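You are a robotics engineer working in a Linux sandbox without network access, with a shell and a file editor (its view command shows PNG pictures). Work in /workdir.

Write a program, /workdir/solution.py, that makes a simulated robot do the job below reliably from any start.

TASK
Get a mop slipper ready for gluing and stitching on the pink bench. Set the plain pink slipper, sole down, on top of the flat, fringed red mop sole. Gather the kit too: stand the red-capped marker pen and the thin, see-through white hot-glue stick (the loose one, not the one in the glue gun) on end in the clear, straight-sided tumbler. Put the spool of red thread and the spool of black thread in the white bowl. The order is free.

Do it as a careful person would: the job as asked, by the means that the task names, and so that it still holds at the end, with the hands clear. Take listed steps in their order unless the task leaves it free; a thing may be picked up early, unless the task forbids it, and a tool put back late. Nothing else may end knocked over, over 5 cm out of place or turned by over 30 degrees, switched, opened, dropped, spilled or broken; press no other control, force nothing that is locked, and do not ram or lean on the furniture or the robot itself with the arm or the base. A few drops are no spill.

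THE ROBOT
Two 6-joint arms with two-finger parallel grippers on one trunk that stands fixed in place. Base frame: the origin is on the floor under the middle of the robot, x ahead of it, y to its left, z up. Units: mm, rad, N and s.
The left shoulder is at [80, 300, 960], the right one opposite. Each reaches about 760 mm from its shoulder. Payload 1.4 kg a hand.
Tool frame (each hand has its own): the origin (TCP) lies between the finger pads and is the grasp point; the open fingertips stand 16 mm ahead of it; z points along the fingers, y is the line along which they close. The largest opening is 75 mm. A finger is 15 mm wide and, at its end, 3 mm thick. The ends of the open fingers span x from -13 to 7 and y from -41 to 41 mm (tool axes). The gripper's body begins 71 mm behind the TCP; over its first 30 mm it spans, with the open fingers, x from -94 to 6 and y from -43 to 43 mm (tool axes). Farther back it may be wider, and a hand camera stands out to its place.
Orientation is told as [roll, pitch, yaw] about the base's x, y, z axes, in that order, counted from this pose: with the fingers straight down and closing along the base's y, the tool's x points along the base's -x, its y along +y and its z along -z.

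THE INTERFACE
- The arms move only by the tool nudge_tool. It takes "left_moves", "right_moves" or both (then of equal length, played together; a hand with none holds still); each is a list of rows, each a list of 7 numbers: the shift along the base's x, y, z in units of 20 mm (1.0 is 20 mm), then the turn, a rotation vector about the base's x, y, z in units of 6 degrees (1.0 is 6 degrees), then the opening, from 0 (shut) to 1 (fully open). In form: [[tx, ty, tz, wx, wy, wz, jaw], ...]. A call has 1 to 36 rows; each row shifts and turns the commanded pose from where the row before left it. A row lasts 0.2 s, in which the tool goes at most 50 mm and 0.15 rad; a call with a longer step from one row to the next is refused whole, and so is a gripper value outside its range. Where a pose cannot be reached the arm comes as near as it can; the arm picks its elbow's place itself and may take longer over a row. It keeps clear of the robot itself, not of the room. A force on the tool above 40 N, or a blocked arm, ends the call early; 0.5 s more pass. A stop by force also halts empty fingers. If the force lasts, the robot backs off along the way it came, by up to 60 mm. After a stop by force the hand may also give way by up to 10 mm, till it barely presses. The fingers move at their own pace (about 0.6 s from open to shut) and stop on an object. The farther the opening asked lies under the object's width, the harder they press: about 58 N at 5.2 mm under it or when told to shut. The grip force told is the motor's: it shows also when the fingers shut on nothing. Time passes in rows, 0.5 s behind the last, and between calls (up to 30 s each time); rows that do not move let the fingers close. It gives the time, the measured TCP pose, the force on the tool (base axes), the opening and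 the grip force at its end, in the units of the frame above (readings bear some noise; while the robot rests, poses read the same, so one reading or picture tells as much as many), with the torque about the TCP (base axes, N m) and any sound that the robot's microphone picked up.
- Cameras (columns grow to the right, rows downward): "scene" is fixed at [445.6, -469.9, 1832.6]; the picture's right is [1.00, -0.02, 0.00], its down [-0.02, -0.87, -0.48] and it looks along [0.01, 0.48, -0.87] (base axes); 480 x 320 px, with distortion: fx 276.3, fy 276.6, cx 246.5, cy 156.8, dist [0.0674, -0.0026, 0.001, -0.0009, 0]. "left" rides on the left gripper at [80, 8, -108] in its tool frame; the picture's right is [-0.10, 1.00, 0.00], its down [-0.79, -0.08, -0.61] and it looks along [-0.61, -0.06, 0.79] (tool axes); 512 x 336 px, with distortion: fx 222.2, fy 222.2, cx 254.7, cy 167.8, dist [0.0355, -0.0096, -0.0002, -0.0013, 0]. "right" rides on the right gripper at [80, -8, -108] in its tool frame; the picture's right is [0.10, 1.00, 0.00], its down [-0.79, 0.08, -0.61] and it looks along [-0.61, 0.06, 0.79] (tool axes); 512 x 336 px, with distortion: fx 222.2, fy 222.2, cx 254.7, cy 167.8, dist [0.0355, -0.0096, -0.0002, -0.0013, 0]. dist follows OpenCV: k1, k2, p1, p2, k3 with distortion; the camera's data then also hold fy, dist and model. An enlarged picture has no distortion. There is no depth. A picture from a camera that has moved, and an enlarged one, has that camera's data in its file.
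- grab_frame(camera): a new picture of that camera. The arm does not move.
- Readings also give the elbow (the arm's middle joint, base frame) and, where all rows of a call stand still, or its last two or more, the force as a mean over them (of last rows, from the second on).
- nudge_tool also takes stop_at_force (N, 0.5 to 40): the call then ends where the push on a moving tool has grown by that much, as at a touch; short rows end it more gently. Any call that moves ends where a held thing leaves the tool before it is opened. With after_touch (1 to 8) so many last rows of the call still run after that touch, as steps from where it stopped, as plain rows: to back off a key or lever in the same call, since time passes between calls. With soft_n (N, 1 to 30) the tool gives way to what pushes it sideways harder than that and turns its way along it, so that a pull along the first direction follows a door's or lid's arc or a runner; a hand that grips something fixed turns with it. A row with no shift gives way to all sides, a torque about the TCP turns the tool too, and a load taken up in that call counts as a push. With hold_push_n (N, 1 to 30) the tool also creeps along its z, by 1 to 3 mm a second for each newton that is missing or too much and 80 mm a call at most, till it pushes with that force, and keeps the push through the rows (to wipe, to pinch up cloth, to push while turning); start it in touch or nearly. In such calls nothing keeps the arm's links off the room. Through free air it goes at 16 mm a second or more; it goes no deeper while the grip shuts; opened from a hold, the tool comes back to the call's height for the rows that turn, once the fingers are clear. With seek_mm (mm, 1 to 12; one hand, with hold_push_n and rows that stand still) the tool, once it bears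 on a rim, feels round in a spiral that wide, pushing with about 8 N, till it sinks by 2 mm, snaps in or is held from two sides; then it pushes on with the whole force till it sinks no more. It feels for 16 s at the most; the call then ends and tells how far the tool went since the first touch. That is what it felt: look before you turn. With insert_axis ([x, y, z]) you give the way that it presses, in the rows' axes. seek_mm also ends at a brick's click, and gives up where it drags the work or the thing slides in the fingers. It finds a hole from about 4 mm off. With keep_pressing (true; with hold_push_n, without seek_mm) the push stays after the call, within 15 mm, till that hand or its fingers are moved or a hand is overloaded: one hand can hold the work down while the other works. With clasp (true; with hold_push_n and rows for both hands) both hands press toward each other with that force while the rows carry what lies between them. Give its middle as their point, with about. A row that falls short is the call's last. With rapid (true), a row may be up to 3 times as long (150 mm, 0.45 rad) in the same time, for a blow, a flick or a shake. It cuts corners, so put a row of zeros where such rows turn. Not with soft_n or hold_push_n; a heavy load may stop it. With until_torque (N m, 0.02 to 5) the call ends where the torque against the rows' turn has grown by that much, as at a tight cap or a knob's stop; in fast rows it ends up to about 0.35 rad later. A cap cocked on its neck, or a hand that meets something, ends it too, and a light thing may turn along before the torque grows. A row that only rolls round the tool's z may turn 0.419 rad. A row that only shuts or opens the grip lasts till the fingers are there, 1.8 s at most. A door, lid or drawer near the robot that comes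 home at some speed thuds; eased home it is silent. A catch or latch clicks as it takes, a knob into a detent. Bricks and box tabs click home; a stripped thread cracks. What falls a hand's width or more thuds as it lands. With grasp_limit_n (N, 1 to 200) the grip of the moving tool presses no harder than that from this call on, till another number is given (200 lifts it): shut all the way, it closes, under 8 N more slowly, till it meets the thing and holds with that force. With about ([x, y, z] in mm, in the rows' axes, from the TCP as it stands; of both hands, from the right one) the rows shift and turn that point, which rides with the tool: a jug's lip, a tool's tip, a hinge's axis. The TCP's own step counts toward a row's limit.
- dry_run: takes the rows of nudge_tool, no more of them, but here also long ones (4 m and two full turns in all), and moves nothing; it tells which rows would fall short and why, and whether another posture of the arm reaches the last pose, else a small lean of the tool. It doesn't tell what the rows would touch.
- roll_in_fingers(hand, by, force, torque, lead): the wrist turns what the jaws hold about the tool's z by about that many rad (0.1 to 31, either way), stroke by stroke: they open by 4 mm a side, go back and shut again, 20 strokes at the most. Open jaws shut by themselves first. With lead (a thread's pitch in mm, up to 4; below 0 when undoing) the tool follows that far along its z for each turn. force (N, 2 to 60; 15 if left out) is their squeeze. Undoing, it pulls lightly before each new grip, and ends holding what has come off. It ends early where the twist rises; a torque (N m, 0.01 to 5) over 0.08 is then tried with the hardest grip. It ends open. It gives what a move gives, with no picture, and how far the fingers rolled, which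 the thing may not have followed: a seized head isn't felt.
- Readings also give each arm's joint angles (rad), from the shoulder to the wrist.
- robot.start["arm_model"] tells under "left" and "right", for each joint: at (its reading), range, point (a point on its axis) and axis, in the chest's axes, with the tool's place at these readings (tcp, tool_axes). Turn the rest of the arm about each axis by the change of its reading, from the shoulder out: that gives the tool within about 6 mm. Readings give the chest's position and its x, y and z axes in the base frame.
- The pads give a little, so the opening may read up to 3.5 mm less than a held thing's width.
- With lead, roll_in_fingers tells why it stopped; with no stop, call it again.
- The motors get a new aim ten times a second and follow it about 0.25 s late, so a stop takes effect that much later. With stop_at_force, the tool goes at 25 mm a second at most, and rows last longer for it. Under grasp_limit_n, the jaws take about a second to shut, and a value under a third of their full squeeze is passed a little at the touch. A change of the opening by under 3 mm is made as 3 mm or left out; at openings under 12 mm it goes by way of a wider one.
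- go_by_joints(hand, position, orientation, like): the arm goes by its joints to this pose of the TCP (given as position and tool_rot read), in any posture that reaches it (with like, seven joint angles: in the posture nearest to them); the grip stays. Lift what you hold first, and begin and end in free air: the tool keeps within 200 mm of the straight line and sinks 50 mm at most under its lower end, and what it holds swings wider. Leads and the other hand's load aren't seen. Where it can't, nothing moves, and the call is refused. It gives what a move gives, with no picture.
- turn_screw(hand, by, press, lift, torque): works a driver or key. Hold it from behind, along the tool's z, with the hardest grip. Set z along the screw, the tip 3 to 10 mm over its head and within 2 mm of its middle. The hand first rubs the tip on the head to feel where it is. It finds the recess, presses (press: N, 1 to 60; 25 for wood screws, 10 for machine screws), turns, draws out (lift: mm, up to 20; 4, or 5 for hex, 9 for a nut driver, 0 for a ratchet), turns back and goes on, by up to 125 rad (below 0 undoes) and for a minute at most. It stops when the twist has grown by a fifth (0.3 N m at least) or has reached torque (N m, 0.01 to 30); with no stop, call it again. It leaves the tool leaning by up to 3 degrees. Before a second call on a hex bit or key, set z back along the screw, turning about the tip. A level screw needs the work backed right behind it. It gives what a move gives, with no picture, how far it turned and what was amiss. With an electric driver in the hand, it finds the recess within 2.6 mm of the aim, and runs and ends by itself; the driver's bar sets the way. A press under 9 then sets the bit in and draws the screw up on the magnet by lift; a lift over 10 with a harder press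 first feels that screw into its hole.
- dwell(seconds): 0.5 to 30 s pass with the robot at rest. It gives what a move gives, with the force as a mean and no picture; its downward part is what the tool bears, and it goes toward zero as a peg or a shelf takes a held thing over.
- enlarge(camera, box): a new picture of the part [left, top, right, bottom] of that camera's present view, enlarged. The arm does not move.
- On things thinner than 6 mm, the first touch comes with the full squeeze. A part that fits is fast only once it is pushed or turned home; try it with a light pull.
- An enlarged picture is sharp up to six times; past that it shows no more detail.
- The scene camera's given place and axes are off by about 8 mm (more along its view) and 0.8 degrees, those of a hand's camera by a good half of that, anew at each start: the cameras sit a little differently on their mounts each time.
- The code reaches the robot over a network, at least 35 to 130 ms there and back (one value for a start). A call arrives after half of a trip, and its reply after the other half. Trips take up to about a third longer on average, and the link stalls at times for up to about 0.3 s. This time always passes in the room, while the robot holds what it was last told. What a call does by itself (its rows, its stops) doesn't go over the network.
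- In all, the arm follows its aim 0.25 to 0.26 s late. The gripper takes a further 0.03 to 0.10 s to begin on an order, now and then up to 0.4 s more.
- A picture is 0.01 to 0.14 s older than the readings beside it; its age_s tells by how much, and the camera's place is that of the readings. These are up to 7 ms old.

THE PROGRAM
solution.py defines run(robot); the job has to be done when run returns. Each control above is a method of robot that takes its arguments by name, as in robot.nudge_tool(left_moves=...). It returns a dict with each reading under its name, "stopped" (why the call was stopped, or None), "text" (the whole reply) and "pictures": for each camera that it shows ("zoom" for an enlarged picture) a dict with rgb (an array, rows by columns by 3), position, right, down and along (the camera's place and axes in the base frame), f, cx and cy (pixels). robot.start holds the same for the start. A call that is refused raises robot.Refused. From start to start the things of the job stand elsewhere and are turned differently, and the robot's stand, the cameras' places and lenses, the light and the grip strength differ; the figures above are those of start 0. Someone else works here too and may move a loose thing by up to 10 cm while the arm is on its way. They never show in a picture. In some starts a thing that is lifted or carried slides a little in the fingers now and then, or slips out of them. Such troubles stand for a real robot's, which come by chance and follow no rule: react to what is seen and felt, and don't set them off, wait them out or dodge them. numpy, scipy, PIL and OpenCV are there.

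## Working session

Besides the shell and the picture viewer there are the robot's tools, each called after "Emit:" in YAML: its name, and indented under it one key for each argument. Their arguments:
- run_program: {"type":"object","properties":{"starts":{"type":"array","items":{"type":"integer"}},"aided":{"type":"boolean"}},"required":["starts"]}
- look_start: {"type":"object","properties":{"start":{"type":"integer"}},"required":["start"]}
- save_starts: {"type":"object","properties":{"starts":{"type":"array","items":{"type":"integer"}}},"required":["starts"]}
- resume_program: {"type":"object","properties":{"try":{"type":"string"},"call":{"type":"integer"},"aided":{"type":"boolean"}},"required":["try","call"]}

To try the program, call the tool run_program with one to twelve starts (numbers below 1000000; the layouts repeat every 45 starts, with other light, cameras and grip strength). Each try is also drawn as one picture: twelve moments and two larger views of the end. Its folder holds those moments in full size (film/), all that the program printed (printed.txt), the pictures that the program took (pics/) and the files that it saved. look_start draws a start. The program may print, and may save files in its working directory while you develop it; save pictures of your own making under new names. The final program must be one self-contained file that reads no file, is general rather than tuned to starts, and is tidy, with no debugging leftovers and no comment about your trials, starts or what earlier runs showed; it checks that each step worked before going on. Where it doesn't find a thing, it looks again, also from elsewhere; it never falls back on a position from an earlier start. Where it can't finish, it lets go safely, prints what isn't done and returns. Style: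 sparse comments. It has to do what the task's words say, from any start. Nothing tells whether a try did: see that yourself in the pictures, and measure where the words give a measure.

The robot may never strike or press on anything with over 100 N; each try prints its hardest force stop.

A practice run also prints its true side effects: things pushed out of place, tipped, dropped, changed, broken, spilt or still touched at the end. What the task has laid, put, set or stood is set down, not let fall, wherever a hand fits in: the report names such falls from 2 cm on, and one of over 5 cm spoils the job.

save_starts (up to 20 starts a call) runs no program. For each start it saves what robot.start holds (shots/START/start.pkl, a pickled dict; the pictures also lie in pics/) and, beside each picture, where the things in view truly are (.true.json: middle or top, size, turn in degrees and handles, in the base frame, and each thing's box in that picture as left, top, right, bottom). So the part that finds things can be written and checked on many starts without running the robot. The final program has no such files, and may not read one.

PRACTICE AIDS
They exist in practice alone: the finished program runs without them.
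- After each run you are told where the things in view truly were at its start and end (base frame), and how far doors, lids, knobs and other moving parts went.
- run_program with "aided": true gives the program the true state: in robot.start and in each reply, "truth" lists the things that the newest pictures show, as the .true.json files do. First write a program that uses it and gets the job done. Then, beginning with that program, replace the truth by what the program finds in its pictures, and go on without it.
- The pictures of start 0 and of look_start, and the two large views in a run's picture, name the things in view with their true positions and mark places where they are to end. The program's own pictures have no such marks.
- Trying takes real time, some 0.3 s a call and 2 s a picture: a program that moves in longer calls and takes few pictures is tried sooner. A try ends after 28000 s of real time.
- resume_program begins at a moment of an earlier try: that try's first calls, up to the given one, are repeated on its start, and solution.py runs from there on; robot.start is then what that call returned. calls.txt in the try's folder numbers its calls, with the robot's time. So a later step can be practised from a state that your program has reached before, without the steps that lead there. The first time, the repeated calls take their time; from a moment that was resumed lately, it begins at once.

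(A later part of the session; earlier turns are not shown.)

Emit:
run_program:
  starts: [4150,4151,4152,4153,4154,4155,4156,4157,4158,4159,4160,4161]
  aided: true

```text
start 4150: the program ran to its end; ended at 400 s after 181 calls; force stops 0; side effects: none; picture: runs/037_start4150/film.png
truly, at the start (base frame, mm): thread spool middle [690.0, -223.0, 821.0], turned 80.0 degrees; white bowl middle [573.0, -51.0, 831.0], turned 6.0 degrees; thread spool middle [717.0, -123.0, 821.0], turned 129.0 degrees; glue stick middle [564.0, -224.0, 803.0], turned -160.0 degrees; tumbler middle [602.0, -347.0, 855.0], turned -55.0 degrees; marker pen middle [587.0, -479.0, 809.0], turned 56.0 degrees; right-foot plain slipper middle [650.0, 111.0, 834.0], turned 0.0 degrees; mop sole middle [652.0, 367.0, 808.0], turned -11.0 degrees; mending drawer middle [720.0, -333.0, 673.0], slid to 0.0 (shut 0.0, open 340.0); craft drawer middle [720.0, 200.0, 673.0], slid to 0.0 (shut 0.0, open 340.0)
truly, at the end (base frame, mm): thread spool middle [590.0, -44.0, 828.0], turned 99.0 degrees; white bowl middle [573.0, -51.0, 831.0], turned 6.0 degrees; thread spool middle [555.0, -62.0, 828.0], turned 130.0 degrees; tumbler middle [602.0, -347.0, 855.0], turned -55.0 degrees; marker pen middle [594.0, -350.0, 876.0], turned -11.0 degrees; right-foot plain slipper middle [654.0, 371.0, 850.0], turned -12.0 degrees; mop sole middle [652.0, 366.0, 808.0], turned -11.0 degrees
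truly, parts that move: mending drawer slides from 0 (shut) to 340 (open) mm: 0 at the start, 0 to 0 on the way, 0 at the end; craft drawer slides from 0 (shut) to 340 (open) mm: 0 at the start, 0 to 0 on the way, 0 at the end; glue gun trigger slides from 0 (shut) to 14 (open) mm: -0 at the start, -0 to -0 on the way, -0 at the end; glue gun switch slides from 0 (shut) to 12 (open) mm: 0 at the start, 0 to 0 on the way, 0 at the end; loaded glue stick slides from 0 (shut) to 80 (open) mm: 0 at the start, 0 to 0 on the way, 0 at the end

start 4151: the program ran to its end; ended at 366 s after 191 calls; force stops 1, the hardest at 40 N; side effects: none; picture: runs/037_start4151/film.png
truly, at the start (base frame, mm): thread spool middle [561.0, -92.0, 821.0], turned 169.0 degrees; white bowl middle [682.0, -22.0, 831.0], turned -105.0 degrees; thread spool middle [581.0, -158.0, 821.0], turned 134.0 degrees; glue stick middle [560.0, -252.0, 803.0], turned -61.0 degrees; tumbler middle [777.0, -187.0, 855.0], turned -178.0 degrees; marker pen middle [585.0, -393.0, 809.0], turned -38.0 degrees; right-foot plain slipper middle [650.0, 161.0, 834.0], turned 0.0 degrees; mop sole middle [698.0, 322.0, 808.0], turned 0.0 degrees; mending drawer middle [720.0, -283.0, 673.0], slid to 0.0 (shut 0.0, open 340.0); craft drawer middle [720.0, 250.0, 673.0], slid to 0.0 (shut 0.0, open 340.0)
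truly, at the end (base frame, mm): thread spool middle [702.0, -13.0, 828.0], turned 169.0 degrees; white bowl middle [682.0, -22.0, 831.0], turned -106.0 degrees; thread spool middle [673.0, -27.0, 828.0], turned 143.0 degrees; glue stick middle [781.0, -206.0, 858.0], turned 98.0 degrees; tumbler middle [777.0, -187.0, 855.0], turned -178.0 degrees; marker pen middle [786.0, -182.0, 875.0], turned 22.0 degrees; right-foot plain slipper middle [699.0, 330.0, 850.0], turned 0.0 degrees; mop sole middle [699.0, 320.0, 808.0], turned 0.0 degrees
truly, parts that move: mending drawer slides from 0 (shut) to 340 (open) mm: 0 at the start, 0 to 0 on the way, 0 at the end; craft drawer slides from 0 (shut) to 340 (open) mm: 0 at the start, 0 to 0 on the way, 0 at the end; glue gun trigger slides from 0 (shut) to 14 (open) mm: -0 at the start, -0 to -0 on the way, -0 at the end; loaded glue stick slides from 0 (shut) to 80 (open) mm: 0 at the start, 0 to 0 on the way, 0 at the end; glue gun switch slides from 0 (shut) to 12 (open) mm: 0 at the start, 0 to 0 on the way, 0 at the end

start 4152: the program ran to its end; ended at 384 s after 199 calls; force stops 0; side effects: none; picture: runs/037_start4152/film.png
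truly, at the start (base frame, mm): thread spool middle [728.0, -6.0, 821.0], turned -103.0 degrees; white bowl middle [540.0, 30.0, 831.0], turned 0.0 degrees; thread spool middle [554.0, -232.0, 821.0], turned 144.0 degrees; glue stick middle [490.0, -110.0, 803.0], turned 90.0 degrees; tumbler middle [643.0, -170.0, 855.0], turned 162.0 degrees; marker pen middle [501.0, -315.0, 809.0], turned -1.0 degrees; right-foot plain slipper middle [698.0, 182.0, 834.0], turned 175.0 degrees; mop sole middle [699.0, 411.0, 808.0], turned 157.0 degrees; craft drawer middle [670.0, 300.0, 673.0], slid to 0.0 (shut 0.0, open 340.0); mending drawer middle [670.0, -233.0, 673.0], slid to 0.0 (shut 0.0, open 340.0)
truly, at the end (base frame, mm): thread spool middle [518.0, 33.0, 828.0], turned -115.0 degrees; white bowl middle [540.0, 30.0, 831.0], turned 0.0 degrees; thread spool middle [555.0, 39.0, 828.0], turned 170.0 degrees; tumbler middle [643.0, -170.0, 855.0], turned 163.0 degrees; marker pen middle [636.0, -174.0, 876.0], turned 4.0 degrees; right-foot plain slipper middle [692.0, 412.0, 850.0], turned 152.0 degrees; mop sole middle [696.0, 413.0, 808.0], turned 157.0 degrees
truly, parts that move: craft drawer slides from 0 (shut) to 340 (open) mm: 0 at the start, 0 to 0 on the way, 0 at the end; mending drawer slides from 0 (shut) to 340 (open) mm: 0 at the start, 0 to 0 on the way, 0 at the end; glue gun trigger slides from 0 (shut) to 14 (open) mm: -0 at the start, -0 to -0 on the way, -0 at the end; loaded glue stick slides from 0 (shut) to 80 (open) mm: 0 at the start, 0 to 0 on the way, 0 at the end

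start 4153: the program ran to its end; ended at 365 s after 182 calls; force stops 0; side effects: none; picture: runs/037_start4153/film.png
truly, at the start (base frame, mm): thread spool middle [681.0, -102.0, 821.0], turned -164.0 degrees; white bowl middle [520.0, 0.0, 831.0], turned 161.0 degrees; thread spool middle [638.0, -165.0, 821.0], turned -73.0 degrees; glue stick middle [531.0, -269.0, 803.0], turned -117.0 degrees; tumbler middle [674.0, -308.0, 855.0], turned 3.0 degrees; marker pen middle [546.0, -399.0, 809.0], turned 28.0 degrees; right-foot plain slipper middle [600.0, 161.0, 834.0], turned 0.0 degrees; mop sole middle [586.0, 398.0, 808.0], turned -159.0 degrees; mending drawer middle [670.0, -283.0, 673.0], slid to 0.0 (shut 0.0, open 340.0); craft drawer middle [670.0, 250.0, 673.0], slid to 0.0 (shut 0.0, open 340.0)
truly, at the end (base frame, mm): thread spool middle [535.0, 9.0, 829.0], turned -149.0 degrees; white bowl middle [520.0, 0.0, 831.0], turned 161.0 degrees; thread spool middle [506.0, -4.0, 832.0], turned -51.0 degrees; glue stick middle [688.0, -309.0, 857.0], turned 25.0 degrees; tumbler middle [674.0, -308.0, 855.0], turned 3.0 degrees; marker pen middle [660.0, -315.0, 876.0], turned 56.0 degrees; right-foot plain slipper middle [582.0, 399.0, 850.0], turned 21.0 degrees; mop sole middle [586.0, 398.0, 808.0], turned -159.0 degrees
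truly, parts that move: mending drawer slides from 0 (shut) to 340 (open) mm: 0 at the start, 0 to 0 on the way, 0 at the end; craft drawer slides from 0 (shut) to 340 (open) mm: 0 at the start, 0 to 0 on the way, 0 at the end; glue gun trigger slides from 0 (shut) to 14 (open) mm: -0 at the start, -0 to -0 on the way, -0 at the end; glue gun switch slides from 0 (shut) to 12 (open) mm: 0 at the start, 0 to 0 on the way, 0 at the end; loaded glue stick slides from 0 (shut) to 80 (open) mm: 0 at the start, 0 to 0 on the way, 0 at the end

start 4154: the program ran to its end; ended at 369 s after 194 calls; force stops 0; side effects: none; picture: runs/037_start4154/film.png
truly, at the start (base frame, mm): thread spool middle [728.0, -120.0, 821.0], turned -96.0 degrees; white bowl middle [629.0, 11.0, 831.0], turned -84.0 degrees; thread spool middle [515.0, -110.0, 821.0], turned 121.0 degrees; glue stick middle [505.0, -189.0, 803.0], turned -171.0 degrees; tumbler middle [680.0, -256.0, 855.0], turned -125.0 degrees; marker pen middle [552.0, -393.0, 809.0], turned 33.0 degrees; right-foot plain slipper middle [600.0, 161.0, 834.0], turned 0.0 degrees; mop sole middle [646.0, 375.0, 808.0], turned 178.0 degrees; mending drawer middle [670.0, -283.0, 673.0], slid to 0.0 (shut 0.0, open 340.0); craft drawer middle [670.0, 250.0, 673.0], slid to 0.0 (shut 0.0, open 340.0)
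truly, at the end (base frame, mm): thread spool middle [649.0, 19.0, 828.0], turned -82.0 degrees; white bowl middle [629.0, 11.0, 831.0], turned -84.0 degrees; thread spool middle [623.0, 4.0, 828.0], turned 128.0 degrees; tumbler middle [708.0, -327.0, 855.0], turned -128.0 degrees; marker pen middle [719.0, -320.0, 876.0], turned 9.0 degrees; right-foot plain slipper middle [641.0, 377.0, 850.0], turned -3.0 degrees; mop sole middle [646.0, 375.0, 808.0], turned 178.0 degrees
truly, parts that move: mending drawer slides from 0 (shut) to 340 (open) mm: 0 at the start, 0 to 0 on the way, 0 at the end; craft drawer slides from 0 (shut) to 340 (open) mm: 0 at the start, 0 to 0 on the way, 0 at the end; glue gun trigger slides from 0 (shut) to 14 (open) mm: -0 at the start, -0 to -0 on the way, -0 at the end; loaded glue stick slides from 0 (shut) to 80 (open) mm: 0 at the start, 0 to 0 on the way, 0 at the end; glue gun switch slides from 0 (shut) to 12 (open) mm: 0 at the start, 0 to 0 on the way, 0 at the end

start 4155: the program ran to its end; ended at 333 s after 177 calls; force stops 0; side effects: none; picture: runs/037_start4155/film.png
truly, at the start (base frame, mm): thread spool middle [580.0, -217.0, 821.0], turned 37.0 degrees; white bowl middle [557.0, -17.0, 831.0], turned 92.0 degrees; thread spool middle [693.0, -146.0, 821.0], turned 117.0 degrees; glue stick middle [482.0, -205.0, 803.0], turned 108.0 degrees; tumbler middle [628.0, -365.0, 855.0], turned -103.0 degrees; marker pen middle [506.0, -373.0, 809.0], turned -113.0 degrees; right-foot plain slipper middle [647.0, 168.0, 834.0], turned 8.0 degrees; mop sole middle [762.0, 360.0, 808.0], turned 2.0 degrees; mending drawer middle [670.0, -283.0, 673.0], slid to 0.0 (shut 0.0, open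 340.0); craft drawer middle [670.0, 250.0, 673.0], slid to 0.0 (shut 0.0, open 340.0)
truly, at the end (base frame, mm): thread spool middle [573.0, -9.0, 828.0], turned 57.0 degrees; white bowl middle [557.0, -17.0, 831.0], turned 92.0 degrees; thread spool middle [541.0, -28.0, 828.0], turned 146.0 degrees; glue stick middle [643.0, -367.0, 857.0], turned -159.0 degrees; tumbler middle [628.0, -365.0, 855.0], turned -102.0 degrees; marker pen middle [628.0, -355.0, 877.0], turned -25.0 degrees; right-foot plain slipper middle [758.0, 360.0, 850.0], turned 3.0 degrees; mop sole middle [762.0, 360.0, 808.0], turned 2.0 degrees
truly, parts that move: mending drawer slides from 0 (shut) to 340 (open) mm: 0 at the start, 0 to 0 on the way, 0 at the end; craft drawer slides from 0 (shut) to 340 (open) mm: 0 at the start, 0 to 0 on the way, 0 at the end; glue gun trigger slides from 0 (shut) to 14 (open) mm: -0 at the start, -0 to -0 on the way, -0 at the end; loaded glue stick slides from 0 (shut) to 80 (open) mm: 0 at the start, 0 to 0 on the way, 0 at the end; glue gun switch slides from 0 (shut) to 12 (open) mm: 0 at the start, 0 to 0 on the way, 0 at the end

start 4156: the program ran to its end; ended at 434 s after 205 calls; force stops 0; side effects: none; picture: runs/037_start4156/film.png
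truly, at the start (base frame, mm): thread spool middle [713.0, -162.0, 821.0], turned -32.0 degrees; white bowl middle [535.0, 50.0, 831.0], turned 74.0 degrees; thread spool middle [675.0, -52.0, 821.0], turned -13.0 degrees; glue stick middle [480.0, -151.0, 803.0], turned 72.0 degrees; tumbler middle [633.0, -165.0, 855.0], turned 89.0 degrees; marker pen middle [594.0, -356.0, 809.0], turned -165.0 degrees; right-foot plain slipper middle [600.0, 211.0, 834.0], turned 0.0 degrees; mop sole middle [537.0, 448.0, 808.0], turned -89.0 degrees; craft drawer middle [670.0, 300.0, 673.0], slid to 0.0 (shut 0.0, open 340.0); mending drawer middle [670.0, -233.0, 673.0], slid to 0.0 (shut 0.0, open 340.0)
truly, at the end (base frame, mm): thread spool middle [540.0, 28.0, 828.0], turned 16.0 degrees; white bowl middle [535.0, 50.0, 831.0], turned 74.0 degrees; thread spool middle [549.0, 61.0, 828.0], turned 12.0 degrees; glue stick middle [648.0, -165.0, 857.0], turned -144.0 degrees; tumbler middle [633.0, -165.0, 855.0], turned 89.0 degrees; marker pen middle [617.0, -157.0, 876.0], turned 175.0 degrees; right-foot plain slipper middle [535.0, 445.0, 850.0], turned 89.0 degrees; mop sole middle [537.0, 448.0, 808.0], turned -89.0 degrees
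truly, parts that move: craft drawer slides from 0 (shut) to 340 (open) mm: 0 at the start, 0 to 0 on the way, 0 at the end; mending drawer slides from 0 (shut) to 340 (open) mm: 0 at the start, 0 to 0 on the way, 0 at the end; glue gun trigger slides from 0 (shut) to 14 (open) mm: -0 at the start, -0 to -0 on the way, -0 at the end; loaded glue stick slides from 0 (shut) to 80 (open) mm: 0 at the start, 0 to 0 on the way, 0 at the end; glue gun switch slides from 0 (shut) to 12 (open) mm: 0 at the start, 0 to 0 on the way, 0 at the end

start 4157: the program ran to its end; ended at 371 s after 196 calls; force stops 0; side effects: none; picture: runs/037_start4157/film.png
truly, at the start (base frame, mm): thread spool middle [658.0, -107.0, 821.0], turned 2.0 degrees; white bowl middle [532.0, -90.0, 831.0], turned -164.0 degrees; thread spool middle [576.0, -226.0, 821.0], turned 123.0 degrees; glue stick middle [558.0, -314.0, 803.0], turned 81.0 degrees; tumbler middle [726.0, -295.0, 855.0], turned 114.0 degrees; marker pen middle [632.0, -350.0, 809.0], turned -73.0 degrees; right-foot plain slipper middle [576.0, 118.0, 834.0], turned 0.0 degrees; mop sole middle [663.0, 282.0, 808.0], turned 6.0 degrees; mending drawer middle [670.0, -333.0, 673.0], slid to 0.0 (shut 0.0, open 340.0); craft drawer middle [670.0, 200.0, 673.0], slid to 0.0 (shut 0.0, open 340.0)
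truly, at the end (base frame, mm): thread spool middle [547.0, -85.0, 828.0], turned 29.0 degrees; white bowl middle [532.0, -90.0, 831.0], turned -164.0 degrees; thread spool middle [517.0, -98.0, 828.0], turned 128.0 degrees; glue stick middle [741.0, -297.0, 857.0], turned -168.0 degrees; tumbler middle [726.0, -295.0, 855.0], turned 114.0 degrees; marker pen middle [725.0, -283.0, 877.0], turned -33.0 degrees; right-foot plain slipper middle [659.0, 284.0, 850.0], turned 4.0 degrees; mop sole middle [663.0, 282.0, 808.0], turned 6.0 degrees
truly, parts that move: mending drawer slides from 0 (shut) to 340 (open) mm: 0 at the start, 0 to 0 on the way, 0 at the end; craft drawer slides from 0 (shut) to 340 (open) mm: 0 at the start, 0 to 0 on the way, 0 at the end; glue gun trigger slides from 0 (shut) to 14 (open) mm: -0 at the start, -0 to -0 on the way, -0 at the end; glue gun switch slides from 0 (shut) to 12 (open) mm: 0 at the start, 0 to 0 on the way, 0 at the end; loaded glue stick slides from 0 (shut) to 80 (open) mm: 0 at the start, 0 to 0 on the way, 0 at the end

start 4158: the program ran to its end; ended at 563 s after 230 calls; force stops 0; side effects: none; picture: runs/037_start4158/film.png
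truly, at the start (base frame, mm): thread spool middle [780.0, 11.0, 821.0], turned 148.0 degrees; white bowl middle [590.0, 30.0, 831.0], turned 0.0 degrees; thread spool middle [636.0, -86.0, 821.0], turned 143.0 degrees; glue stick middle [535.0, -114.0, 803.0], turned -46.0 degrees; tumbler middle [777.0, -182.0, 855.0], turned -163.0 degrees; marker pen middle [527.0, -275.0, 809.0], turned 68.0 degrees; right-foot plain slipper middle [650.0, 211.0, 834.0], turned 0.0 degrees; mop sole middle [701.0, 420.0, 808.0], turned 20.0 degrees; craft drawer middle [720.0, 300.0, 673.0], slid to 0.0 (shut 0.0, open 340.0); mending drawer middle [720.0, -233.0, 673.0], slid to 0.0 (shut 0.0, open 340.0)
truly, at the end (base frame, mm): thread spool middle [570.0, 32.0, 828.0], turned 61.0 degrees; white bowl middle [590.0, 30.0, 831.0], turned 0.0 degrees; thread spool middle [604.0, 36.0, 828.0], turned 122.0 degrees; glue stick middle [764.0, -191.0, 857.0], turned -2.0 degrees; tumbler middle [777.0, -182.0, 855.0], turned -163.0 degrees; marker pen middle [779.0, -171.0, 877.0], turned -23.0 degrees; right-foot plain slipper middle [696.0, 417.0, 850.0], turned 21.0 degrees; mop sole middle [701.0, 420.0, 808.0], turned 20.0 degrees
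truly, parts that move: craft drawer slides from 0 (shut) to 340 (open) mm: 0 at the start, 0 to 0 on the way, 0 at the end; mending drawer slides from 0 (shut) to 340 (open) mm: 0 at the start, 0 to 0 on the way, 0 at the end; glue gun trigger slides from 0 (shut) to 14 (open) mm: -0 at the start, -0 to -0 on the way, -0 at the end

start 4159: the program ran to its end; ended at 358 s after 191 calls; force stops 0; side effects: none; picture: runs/037_start4159/film.png
truly, at the start (base frame, mm): thread spool middle [726.0, -212.0, 821.0], turned 29.0 degrees; white bowl middle [530.0, -37.0, 831.0], turned 162.0 degrees; thread spool middle [656.0, -68.0, 821.0], turned -70.0 degrees; glue stick middle [544.0, -188.0, 803.0], turned 1.0 degrees; tumbler middle [697.0, -353.0, 855.0], turned 30.0 degrees; marker pen middle [516.0, -289.0, 809.0], turned 129.0 degrees; right-foot plain slipper middle [659.0, 132.0, 834.0], turned -5.0 degrees; mop sole middle [676.0, 380.0, 808.0], turned -160.0 degrees; mending drawer middle [670.0, -283.0, 673.0], slid to 0.0 (shut 0.0, open 340.0); craft drawer middle [670.0, 250.0, 673.0], slid to 0.0 (shut 0.0, open 340.0)
truly, at the end (base frame, mm): thread spool middle [545.0, -31.0, 828.0], turned 51.0 degrees; white bowl middle [530.0, -37.0, 831.0], turned 162.0 degrees; thread spool middle [518.0, -42.0, 828.0], turned -42.0 degrees; tumbler middle [697.0, -353.0, 855.0], turned 31.0 degrees; marker pen middle [690.0, -346.0, 877.0], turned 8.0 degrees; right-foot plain slipper middle [669.0, 380.0, 850.0], turned 19.0 degrees; mop sole middle [676.0, 380.0, 808.0], turned -160.0 degrees
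truly, parts that move: mending drawer slides from 0 (shut) to 340 (open) mm: 0 at the start, 0 to 0 on the way, 0 at the end; craft drawer slides from 0 (shut) to 340 (open) mm: 0 at the start, 0 to 0 on the way, 0 at the end; glue gun trigger slides from 0 (shut) to 14 (open) mm: -0 at the start, -0 to -0 on the way, -0 at the end; loaded glue stick slides from 0 (shut) to 80 (open) mm: 0 at the start, 0 to 0 on the way, 0 at the end; glue gun switch slides from 0 (shut) to 12 (open) mm: 0 at the start, 0 to 0 on the way, 0 at the end

start 4160: the program ran to its end; ended at 364 s after 195 calls; force stops 0; side effects: none; picture: runs/037_start4160/film.png
truly, at the start (base frame, mm): thread spool middle [659.0, -106.0, 821.0], turned -153.0 degrees; white bowl middle [533.0, -42.0, 831.0], turned -87.0 degrees; thread spool middle [679.0, -275.0, 821.0], turned 37.0 degrees; glue stick middle [486.0, -177.0, 803.0], turned 167.0 degrees; tumbler middle [555.0, -260.0, 855.0], turned 114.0 degrees; marker pen middle [612.0, -386.0, 809.0], turned 164.0 degrees; right-foot plain slipper middle [636.0, 164.0, 834.0], turned 3.0 degrees; mop sole middle [644.0, 382.0, 808.0], turned 177.0 degrees; mending drawer middle [670.0, -333.0, 673.0], slid to 0.0 (shut 0.0, open 340.0); craft drawer middle [670.0, 200.0, 673.0], slid to 0.0 (shut 0.0, open 340.0)
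truly, at the end (base frame, mm): thread spool middle [555.0, -46.0, 828.0], turned -114.0 degrees; white bowl middle [533.0, -42.0, 831.0], turned -87.0 degrees; thread spool middle [510.0, -41.0, 828.0], turned -21.0 degrees; glue stick middle [554.0, -280.0, 858.0], turned -105.0 degrees; tumbler middle [555.0, -260.0, 855.0], turned 114.0 degrees; marker pen middle [554.0, -253.0, 877.0], turned -48.0 degrees; right-foot plain slipper middle [643.0, 381.0, 850.0], turned -3.0 degrees; mop sole middle [644.0, 382.0, 808.0], turned 177.0 degrees
truly, parts that move: mending drawer slides from 0 (shut) to 340 (open) mm: 0 at the start, 0 to 0 on the way, 0 at the end; craft drawer slides from 0 (shut) to 340 (open) mm: 0 at the start, 0 to 0 on the way, 0 at the end; glue gun trigger slides from 0 (shut) to 14 (open) mm: -0 at the start, -0 to -0 on the way, -0 at the end; loaded glue stick slides from 0 (shut) to 80 (open) mm: 0 at the start, 0 to 0 on the way, 0 at the end

start 4161: the program ran to its end; ended at 360 s after 187 calls; force stops 0; side effects: none; picture: runs/037_start4161/film.png
truly, at the start (base frame, mm): thread spool middle [718.0, -213.0, 821.0], turned 26.0 degrees; white bowl middle [643.0, -30.0, 831.0], turned 165.0 degrees; thread spool middle [554.0, -279.0, 821.0], turned 38.0 degrees; glue stick middle [464.0, -162.0, 803.0], turned 98.0 degrees; tumbler middle [684.0, -317.0, 855.0], turned 151.0 degrees; marker pen middle [559.0, -400.0, 809.0], turned 138.0 degrees; right-foot plain slipper middle [611.0, 150.0, 834.0], turned 1.0 degrees; mop sole middle [626.0, 356.0, 808.0], turned 7.0 degrees; mending drawer middle [670.0, -283.0, 673.0], slid to 0.0 (shut 0.0, open 340.0); craft drawer middle [670.0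, 250.0, 673.0], slid to 0.0 (shut 0.0, open 340.0)
truly, at the end (base frame, mm): thread spool middle [660.0, -26.0, 828.0], turned 43.0 degrees; white bowl middle [643.0, -30.0, 831.0], turned 165.0 degrees; thread spool middle [633.0, -35.0, 828.0], turned 60.0 degrees; tumbler middle [684.0, -317.0, 855.0], turned 151.0 degrees; marker pen middle [685.0, -329.0, 876.0], turned 109.0 degrees; right-foot plain slipper middle [625.0, 353.0, 850.0], turned 5.0 degrees; mop sole middle [626.0, 356.0, 808.0], turned 7.0 degrees
truly, parts that move: mending drawer slides from 0 (shut) to 340 (open) mm: 0 at the start, 0 to 0 on the way, 0 at the end; craft drawer slides from 0 (shut) to 340 (open) mm: 0 at the start, 0 to 0 on the way, 0 at the end; glue gun trigger slides from 0 (shut) to 14 (open) mm: -0 at the start, -0 to -0 on the way, -0 at the end; glue gun switch slides from 0 (shut) to 12 (open) mm: 0 at the start, 0 to 0 on the way, 0 at the end; loaded glue stick slides from 0 (shut) to 80 (open) mm: 0 at the start, 0 to 0 on the way, 0 at the end
```

```bash
cd /workdir/dev; python3 s.py 037
```

```text
037_start4150  OK  | sl  5/  -1/0 sp 18/ 0 sp 21/ 0 ma  9/90/9 gl? | t393 cpu 271   
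037_start4151  OK  | sl 10/   0/0 sp 22/ 0 sp 10/ 0 ma 10/70/8 gl 19/87/8 | t359 cpu 181  ['stopped in row 3 (left hand): the force '] 
037_start4152  OK  | sl  4/  -5/0 sp 22/ 0 sp 17/ 0 ma  8/90/9 gl? | t378 cpu 172   
037_start4153  OK  | sl  4/-180/0 sp 17/ 0 sp 15/41 ma 16/105/8 gl 14/76/8 | t358 cpu 216   
037_start4154  OK  | sl  5/ 179/0 sp 22/ 0 sp  9/ 0 ma 13/73/8 gl? | t362 cpu 169  ['the tumbler is not where it was'] 
037_start4155  OK  | sl  4/   1/0 sp 18/ 0 sp 19/ 0 ma 10/90/9 gl 15/74/8 | t324 cpu 148   
037_start4156  OK  | sl  4/ 178/0 sp 23/ 0 sp 18/ 0 ma 18/98/8 gl 15/75/8 | t426 cpu 185   
037_start4157  OK  | sl  4/  -2/0 sp 16/ 0 sp 17/ 0 ma 12/90/9 gl 15/76/8 | t363 cpu 161   
037_start4158  OK  | sl  6/   1/0 sp 20/180 sp 15/ 0 ma 11/90/9 gl 16/107/8 | t558 cpu 284   
037_start4159  OK  | sl  7/ 179/0 sp 16/ 0 sp 13/ 0 ma 10/90/9 gl? | t349 cpu 158   
037_start4160  OK  | sl  1/-180/0 sp 22/ 0 sp 23/ 0 ma  7/89/9 gl 20/83/8 | t356 cpu 154   
037_start4161  OK  | sl  3/  -2/0 sp 17/ 0 sp 11/ 0 ma 12/76/7 gl? | t351 cpu 155   
```

```bash
cd /workdir/runs; for r in 037_start4151; do echo == $r; grep -B18 -A4 STOPPED $r/notes.txt | grep -v ' fuse ' | cut -c1-230; done; grep -h -B1 'set_jaw \[75.00\] ->  gap 7[45].[0-9] at' 03[3-7]*/notes.txt | grep 'go .*,5\]' | sed 's/.*err/err/' | cut -c1-170 | head -70
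```

```text
== 037_start4151
 47 go [[629.8 161.  849.8],7] ->  err [ 0.8 -2.   2.8] F [-7.5, 0.6, 1.1] gap 75.0 n=2 
 48 set_jaw [0] ->  gap 37.4 at [632.1 159.5 852. ]
 49 set_jaw [0] ->  gap 35.7 at [632.6 160.3 852.2]
 50 set_jaw [0] ->  gap 35.7 at [632.6 160.3 852.2]
 50 take [left,slipper,False] ->  
 51 go [[632.6 160.3 897.2],10] ->  err [ -4.6   3.  -11.1] F [-6.0, 0.7, -2.9] gap 35.5 n=None TRUE [646.0, 176.0, 867.0] foot 830 tilt 1 yaw -3 d=[ 2.1 12.5 -7.3]
 52 travel [left,[682.  321.7 954.1]] ->  err [-1.3 -0.1  3.1] gap 35.5 TRUE [702.0, 333.0, 940.0] foot 891 tilt 6 yaw -2 d=[ 4.2 11.1 -7.6]
 54 search [mop sole,25] -> [0.77,S,[697.2 322.1 800. ]] 
 54 look [left,mop sole] ->  
 55 go [[681.8 321.7 954.1]] ->  err [-1.1 -0.   0.9] F [-3.6, -1.0, -0.8] gap 35.5 n=2 TRUE [702.0, 333.0, 937.0] foot 889 tilt 6 yaw -2 d=[ 4.1 11.1 -8.4]
 55 approach [left,mop sole,f,80] -> Move(c0.1 p[681.8 321.7 874.1] pitch40 gap75) 
 57 go [[681.8 321.7 886.1],12] ->  err [-0.1  1.  -1.7] F [-15.7, -1.4, -2.5] gap 35.5 n=1.5 TRUE [702.0, 334.0, 865.0] foot 830 tilt 0 yaw -3 d=[ 4.3 11.2 -8. ]
 59 look [left,mop sole] ->  
 59 last_look [left,mop sole,Move(c0.1 p[681.8 321.7 874.1] pitch40 gap75)] -> [681.7 321.7 874.1] 
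 60 STOPPED stopped in row 3 (left hand): the force on the tool passed its limit at 40 N (the readings are from after the stop); the commanded pose is now the measured one
 60 SETBACK in go stopped in row 3 (left hand): the force on the tool passed its limit at 40 N (the readings are from after the stop); the commanded pose is now the measured one
 61 set_jaw [75.00] ->  gap 74.5 at [679.4 324.4 873. ]
 62 go [[679.4 324.4 938. ],12] ->  err [ 0.5 -0.5 -1. ] F [-3.4, -0.3, -1.9] gap 74.5 n=None 
 62 let_go [left,75.00,mop sole] ->  
err [-0.4  3.7 -4.1] F [9.0, 2.1, 0.4] gap 36.3 n=None TRUE [638.0, 435.0, 852.0] foot 816 tilt 2 yaw 16 d=[ 1.8 -2.7 -6.7]
err [-1.   0.4 -3.6] F [8.9, 0.5, 1.7] gap 37.4 n=None TRUE [622.0, 342.0, 852.0] foot 816 tilt 1 yaw 5 d=[-3.1 -0.3 -7. ]
err [-2.8 -0.8 -4.4] F [8.8, 1.2, -0.9] gap 35.4 n=None TRUE [687.0, 405.0, 851.0] foot 815 tilt 1 yaw -175 d=[ 2.  -6.  -7.5]
err [-2.9  0.4 -3.9] F [-3.5, -0.7, -0.4] gap 35.7 n=None TRUE [673.0, 315.0, 851.0] foot 815 tilt 1 yaw -175 d=[ 3.3 -5.3 -7.9]
err [-2.7  0.4 -2. ] F [-1.2, 0.9, 1.6] gap 36.6 n=None TRUE [589.0, 346.0, 853.0] foot 815 tilt 3 yaw 169 d=[-14.9  -7.   -7.7]
err [-3.3 -0.2 -2.5] F [-5.0, 0.3, -0.8] gap 35.6 n=None TRUE [660.0, 351.0, 855.0] foot 817 tilt 1 yaw 2 d=[ 1.5  3.4 -5. ]
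err [-0.  -0.2  0.6] F [-7.5, -2.0, 0.1] gap 37.1 n=None TRUE [726.0, 426.0, 857.0] foot 821 tilt 2 yaw 0 d=[-4.   6.  -6.3]
err [-4.1  2.1 -6.6] F [8.6, -0.6, 0.4] gap 36.0 n=None TRUE [629.0, 367.0, 855.0] foot 814 tilt 5 yaw -93 d=[14.1  5.9 -7.4]
err [-1.5  0.  -1.3] F [1.1, 0.2, 1.7] gap 35.1 n=None TRUE [623.0, 317.0, 855.0] foot 816 tilt 3 yaw -20 d=[-0.2  1.1 -6.5]
err [-0.8 -0.7 -3.8] F [13.0, 2.3, 0.4] gap 36.7 n=None TRUE [564.0, 420.0, 850.0] foot 816 tilt 0 yaw -175 d=[ 2.6 -5.  -9. ]
err [-0.3  0.1  1.2] F [6.6, -1.3, -0.5] gap 35.4 n=None TRUE [706.0, 264.0, 861.0] foot 820 tilt 4 yaw -4 d=[ 0.2  3.1 -7.7]
err [-2.3  0.1 -1.4] F [0.1, -0.8, 1.1] gap 34.3 n=None TRUE [600.0, 409.0, 853.0] foot 815 tilt 2 yaw -2 d=[ 1.   5.4 -8.3]
err [-1.9 -0.2 -5.5] F [5.3, 1.7, 0.0] gap 36.4 n=None TRUE [738.0, 440.0, 851.0] foot 815 tilt 1 yaw -164 d=[  3.   -2.3 -10.9]
err [-1.7 -0.8 -3.8] F [4.2, 1.0, 0.5] gap 35.1 n=None TRUE [641.0, 377.0, 851.0] foot 816 tilt 1 yaw -5 d=[ 2.2 -0.7 -7.7]
err [-2.6 -0.2 -4. ] F [4.8, -0.3, -1.0] gap 35.3 n=None TRUE [661.0, 350.0, 852.0] foot 814 tilt 2 yaw 2 d=[ 1.6  1.8 -6.6]
err [-0.8  0.1  2.9] F [3.9, 0.1, 0.5] gap 37.5 n=None TRUE [575.0, 385.0, 859.0] foot 823 tilt 1 yaw -161 d=[ 0.7 -0.9 -6.6]
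err [-2.9  0.4 -4.1] F [1.2, 0.5, 1.2] gap 36.9 n=None TRUE [545.0, 429.0, 851.0] foot 815 tilt 1 yaw 72 d=[-2.3 -0.1 -7.6]
err [-1.8 -0.8 -2. ] F [0.4, 1.2, -0.6] gap 37.1 n=None TRUE [575.0, 462.0, 857.0] foot 815 tilt 8 yaw 103 d=[-6.1  0.1 -8.8]
err [-2.5 -0.6 -7.5] F [-8.0, -0.9, 0.6] gap 37.2 n=None TRUE [739.0, 411.0, 852.0] foot 812 tilt 4 yaw -174 d=[ 0.6 -7.9 -8. ]
err [-3.  -0.5 -6.4] F [-9.5, -0.7, -0.5] gap 35.9 n=None TRUE [643.0, 393.0, 850.0] foot 814 tilt 2 yaw -25 d=[ 1.5  8.7 -6.1]
err [-2.6 -1.2 -4.6] F [4.4, 1.4, 0.5] gap 37.2 n=None TRUE [669.0, 458.0, 851.0] foot 815 tilt 1 yaw -7 d=[-0.5  6.4 -7. ]
err [-1.6 -0.4 -0.2] F [-1.0, -0.6, 0.6] gap 35.7 n=None TRUE [763.0, 389.0, 857.0] foot 820 tilt 2 yaw 5 d=[-2.5 -0.2 -5.5]
err [-2.3  0.6 -1.8] F [2.2, 0.5, 1.2] gap 36.1 n=None TRUE [714.0, 278.0, 853.0] foot 815 tilt 2 yaw 5 d=[ 2.3  4.2 -7.7]
err [-2.6 -0.1 -7.1] F [9.4, 4.5, -0.1] gap 36.6 n=None TRUE [553.0, 406.0, 850.0] foot 813 tilt 3 yaw 106 d=[-5.6 -1.8 -7.8]
err [-3.3  0.1  0.1] F [-5.4, -0.2, -1.4] gap 36.4 n=None TRUE [700.0, 359.0, 856.0] foot 819 tilt 1 yaw -11 d=[ 2.4  4.5 -6.5]
err [-1.2 -1.6 -2. ] F [7.8, 0.7, 0.3] gap 35.7 n=None TRUE [679.0, 344.0, 854.0] foot 817 tilt 1 yaw 17 d=[-0.9  3.9 -6.7]
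err [-2.6 -0.6 -4. ] F [-5.4, -0.9, 0.0] gap 36.0 n=None TRUE [633.0, 415.0, 852.0] foot 816 tilt 1 yaw 9 d=[ 0.5  1.4 -6.6]
err [-1.1 -0.7 -3.5] F [7.3, 2.7, 0.9] gap 35.1 n=None TRUE [582.0, 484.0, 852.0] foot 816 tilt 1 yaw -3 d=[-1.6  4.1 -7.2]
err [-0.3  1.4  1.9] F [1.4, 1.0, 0.9] gap 38.1 n=None TRUE [653.0, 368.0, 860.0] foot 823 tilt 1 yaw -12 d=[-2.1  3.  -4.7]
err [ 1.2 -0.1  2.5] F [-2.1, -0.1, 2.6] gap 35.7 n=None TRUE [589.0, 402.0, 857.0] foot 815 tilt 3 yaw 20 d=[-3.5  6.  -8.3]
err [-0.8 -0.2 -3.5] F [4.5, -0.1, 0.2] gap 36.7 n=None TRUE [763.0, 370.0, 851.0] foot 812 tilt 3 yaw 3 d=[ 1.6  9.8 -8.1]
err [-1.8 -0.  -4.9] F [4.4, 1.1, 0.0] gap 35.6 n=None TRUE [644.0, 380.0, 850.0] foot 815 tilt 1 yaw -4 d=[ 2.2 -0.2 -7.6]
err [-0.6 -0.6 -3.9] F [2.9, 1.0, 1.1] gap 35.8 n=None TRUE [708.0, 261.0, 851.0] foot 816 tilt 1 yaw -1 d=[-1.4  4.3 -7.8]
err [-1.8 -0.9 -2. ] F [5.6, 0.7, 0.6] gap 35.6 n=None TRUE [670.0, 383.0, 854.0] foot 816 tilt 2 yaw 19 d=[-4.   2.7 -6.6]
err [-2.3  0.1 -7.2] F [8.9, 0.4, 0.2] gap 35.6 n=None TRUE [589.0, 488.0, 850.0] foot 813 tilt 2 yaw 83 d=[-7.3  1.5 -8.3]
err [-2.   0.4  1.7] F [1.5, 0.6, -0.8] gap 35.5 n=None TRUE [675.0, 346.0, 859.0] foot 824 tilt 0 yaw 15 d=[-4.   2.7 -5.3]
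err [-0.4  0.4 -2.7] F [6.0, 2.1, -0.7] gap 35.2 n=None TRUE [686.0, 424.0, 853.0] foot 818 tilt 0 yaw -176 d=[-1.2 -1.6 -7.1]
err [-1.9 -2.8 -1.7] F [5.2, 0.4, 0.9] gap 36.8 n=None TRUE [616.0, 416.0, 853.0] foot 816 tilt 1 yaw -149 d=[-1.3 -4.1 -8.2]
err [-1.   0.8 -0.9] F [7.3, 1.7, 1.4] gap 35.4 n=None TRUE [636.0, 421.0, 855.0] foot 818 tilt 1 yaw 6 d=[ 0.2  3.7 -6.8]
err [-0.3 -0.6 -2.5] F [6.1, 0.2, 0.0] gap 35.9 n=None TRUE [751.0, 351.0, 851.0] foot 815 tilt 1 yaw 11 d=[-1.2  8.9 -9.2]
err [-1.8  0.4 -1.7] F [-1.1, 0.0, -0.2] gap 36.4 n=None TRUE [709.0, 380.0, 854.0] foot 818 tilt 1 yaw 0 d=[-1.9 10.2 -6.9]
err [1.2 1.4 2.4] F [3.1, 1.6, -1.4] gap 36.1 n=None TRUE [585.0, 487.0, 858.0] foot 821 tilt 2 yaw 0 d=[-0.3  2.5 -7.3]
err [-2.6 -0.8 -5.4] F [8.4, 2.5, 0.6] gap 37.6 n=None TRUE [619.0, 366.0, 850.0] foot 815 tilt 1 yaw 153 d=[-3.8 -4.4 -7.5]
err [-3.3  0.5 -8.9] F [3.6, 1.0, -1.3] gap 38.8 n=None TRUE [739.0, 440.0, 855.0] foot 812 tilt 4 yaw -162 d=[ 3.3 -4.5 -8.3]
err [-0.8 -0.2  3.2] F [4.2, 0.2, 0.2] gap 35.4 n=None TRUE [653.0, 377.0, 858.0] foot 821 tilt 1 yaw -13 d=[ 1.4 12.5 -8. ]
err [-2.2 -2.  -9. ] F [-2.2, -0.6, 0.6] gap 34.4 n=None TRUE [693.0, 411.0, 852.0] foot 817 tilt 0 yaw 155 d=[ -0.9   0.3 -10.6]
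err [-2.3  0.7  2.2] F [4.6, 1.0, -0.2] gap 35.1 n=None TRUE [581.0, 399.0, 858.0] foot 821 tilt 2 yaw 20 d=[-4.5  2.9 -6.9]
err [-2.6 -0.3 -4.4] F [8.6, 1.8, 0.1] gap 35.6 n=None TRUE [641.0, 378.0, 851.0] foot 815 tilt 2 yaw -3 d=[-1.6  2.6 -7.1]
err [-2.2 -0.7 -5.2] F [-16.2, -3.1, 0.4] gap 35.2 n=None TRUE [759.0, 363.0, 851.0] foot 815 tilt 1 yaw 3 d=[-0.1  4.  -6.3]
err [-1.5 -0.6 -3.8] F [-0.2, -0.8, 2.9] gap 36.5 n=None TRUE [535.0, 446.0, 851.0] foot 814 tilt 3 yaw 89 d=[-2.2 -1.6 -7.8]
err [-3.9 -0.9 -3. ] F [-2.2, 0.2, 1.0] gap 36.3 n=None TRUE [658.0, 287.0, 858.0] foot 820 tilt 2 yaw 4 d=[ 0.6  6.5 -6.3]
err [-1.7 -0.  -1.4] F [0.7, -0.4, 0.9] gap 35.7 n=None TRUE [695.0, 420.0, 853.0] foot 814 tilt 2 yaw 20 d=[-3.7  5.6 -8.1]
err [-3.  -1.  -3.2] F [-0.2, 0.1, 1.6] gap 36.7 n=None TRUE [669.0, 382.0, 852.0] foot 815 tilt 1 yaw 19 d=[-4.5  2.5 -7.3]
err [-3.3 -0.8 -3.1] F [-10.8, -2.5, -2.0] gap 36.1 n=None TRUE [645.0, 384.0, 852.0] foot 815 tilt 1 yaw -4 d=[ 3.6  3.  -7.4]
err [-1.6 -1.1 -5.3] F [9.0, 1.0, 0.3] gap 37.0 n=None TRUE [625.0, 351.0, 851.0] foot 816 tilt 1 yaw 6 d=[ 1.  -3.  -6.3]
```

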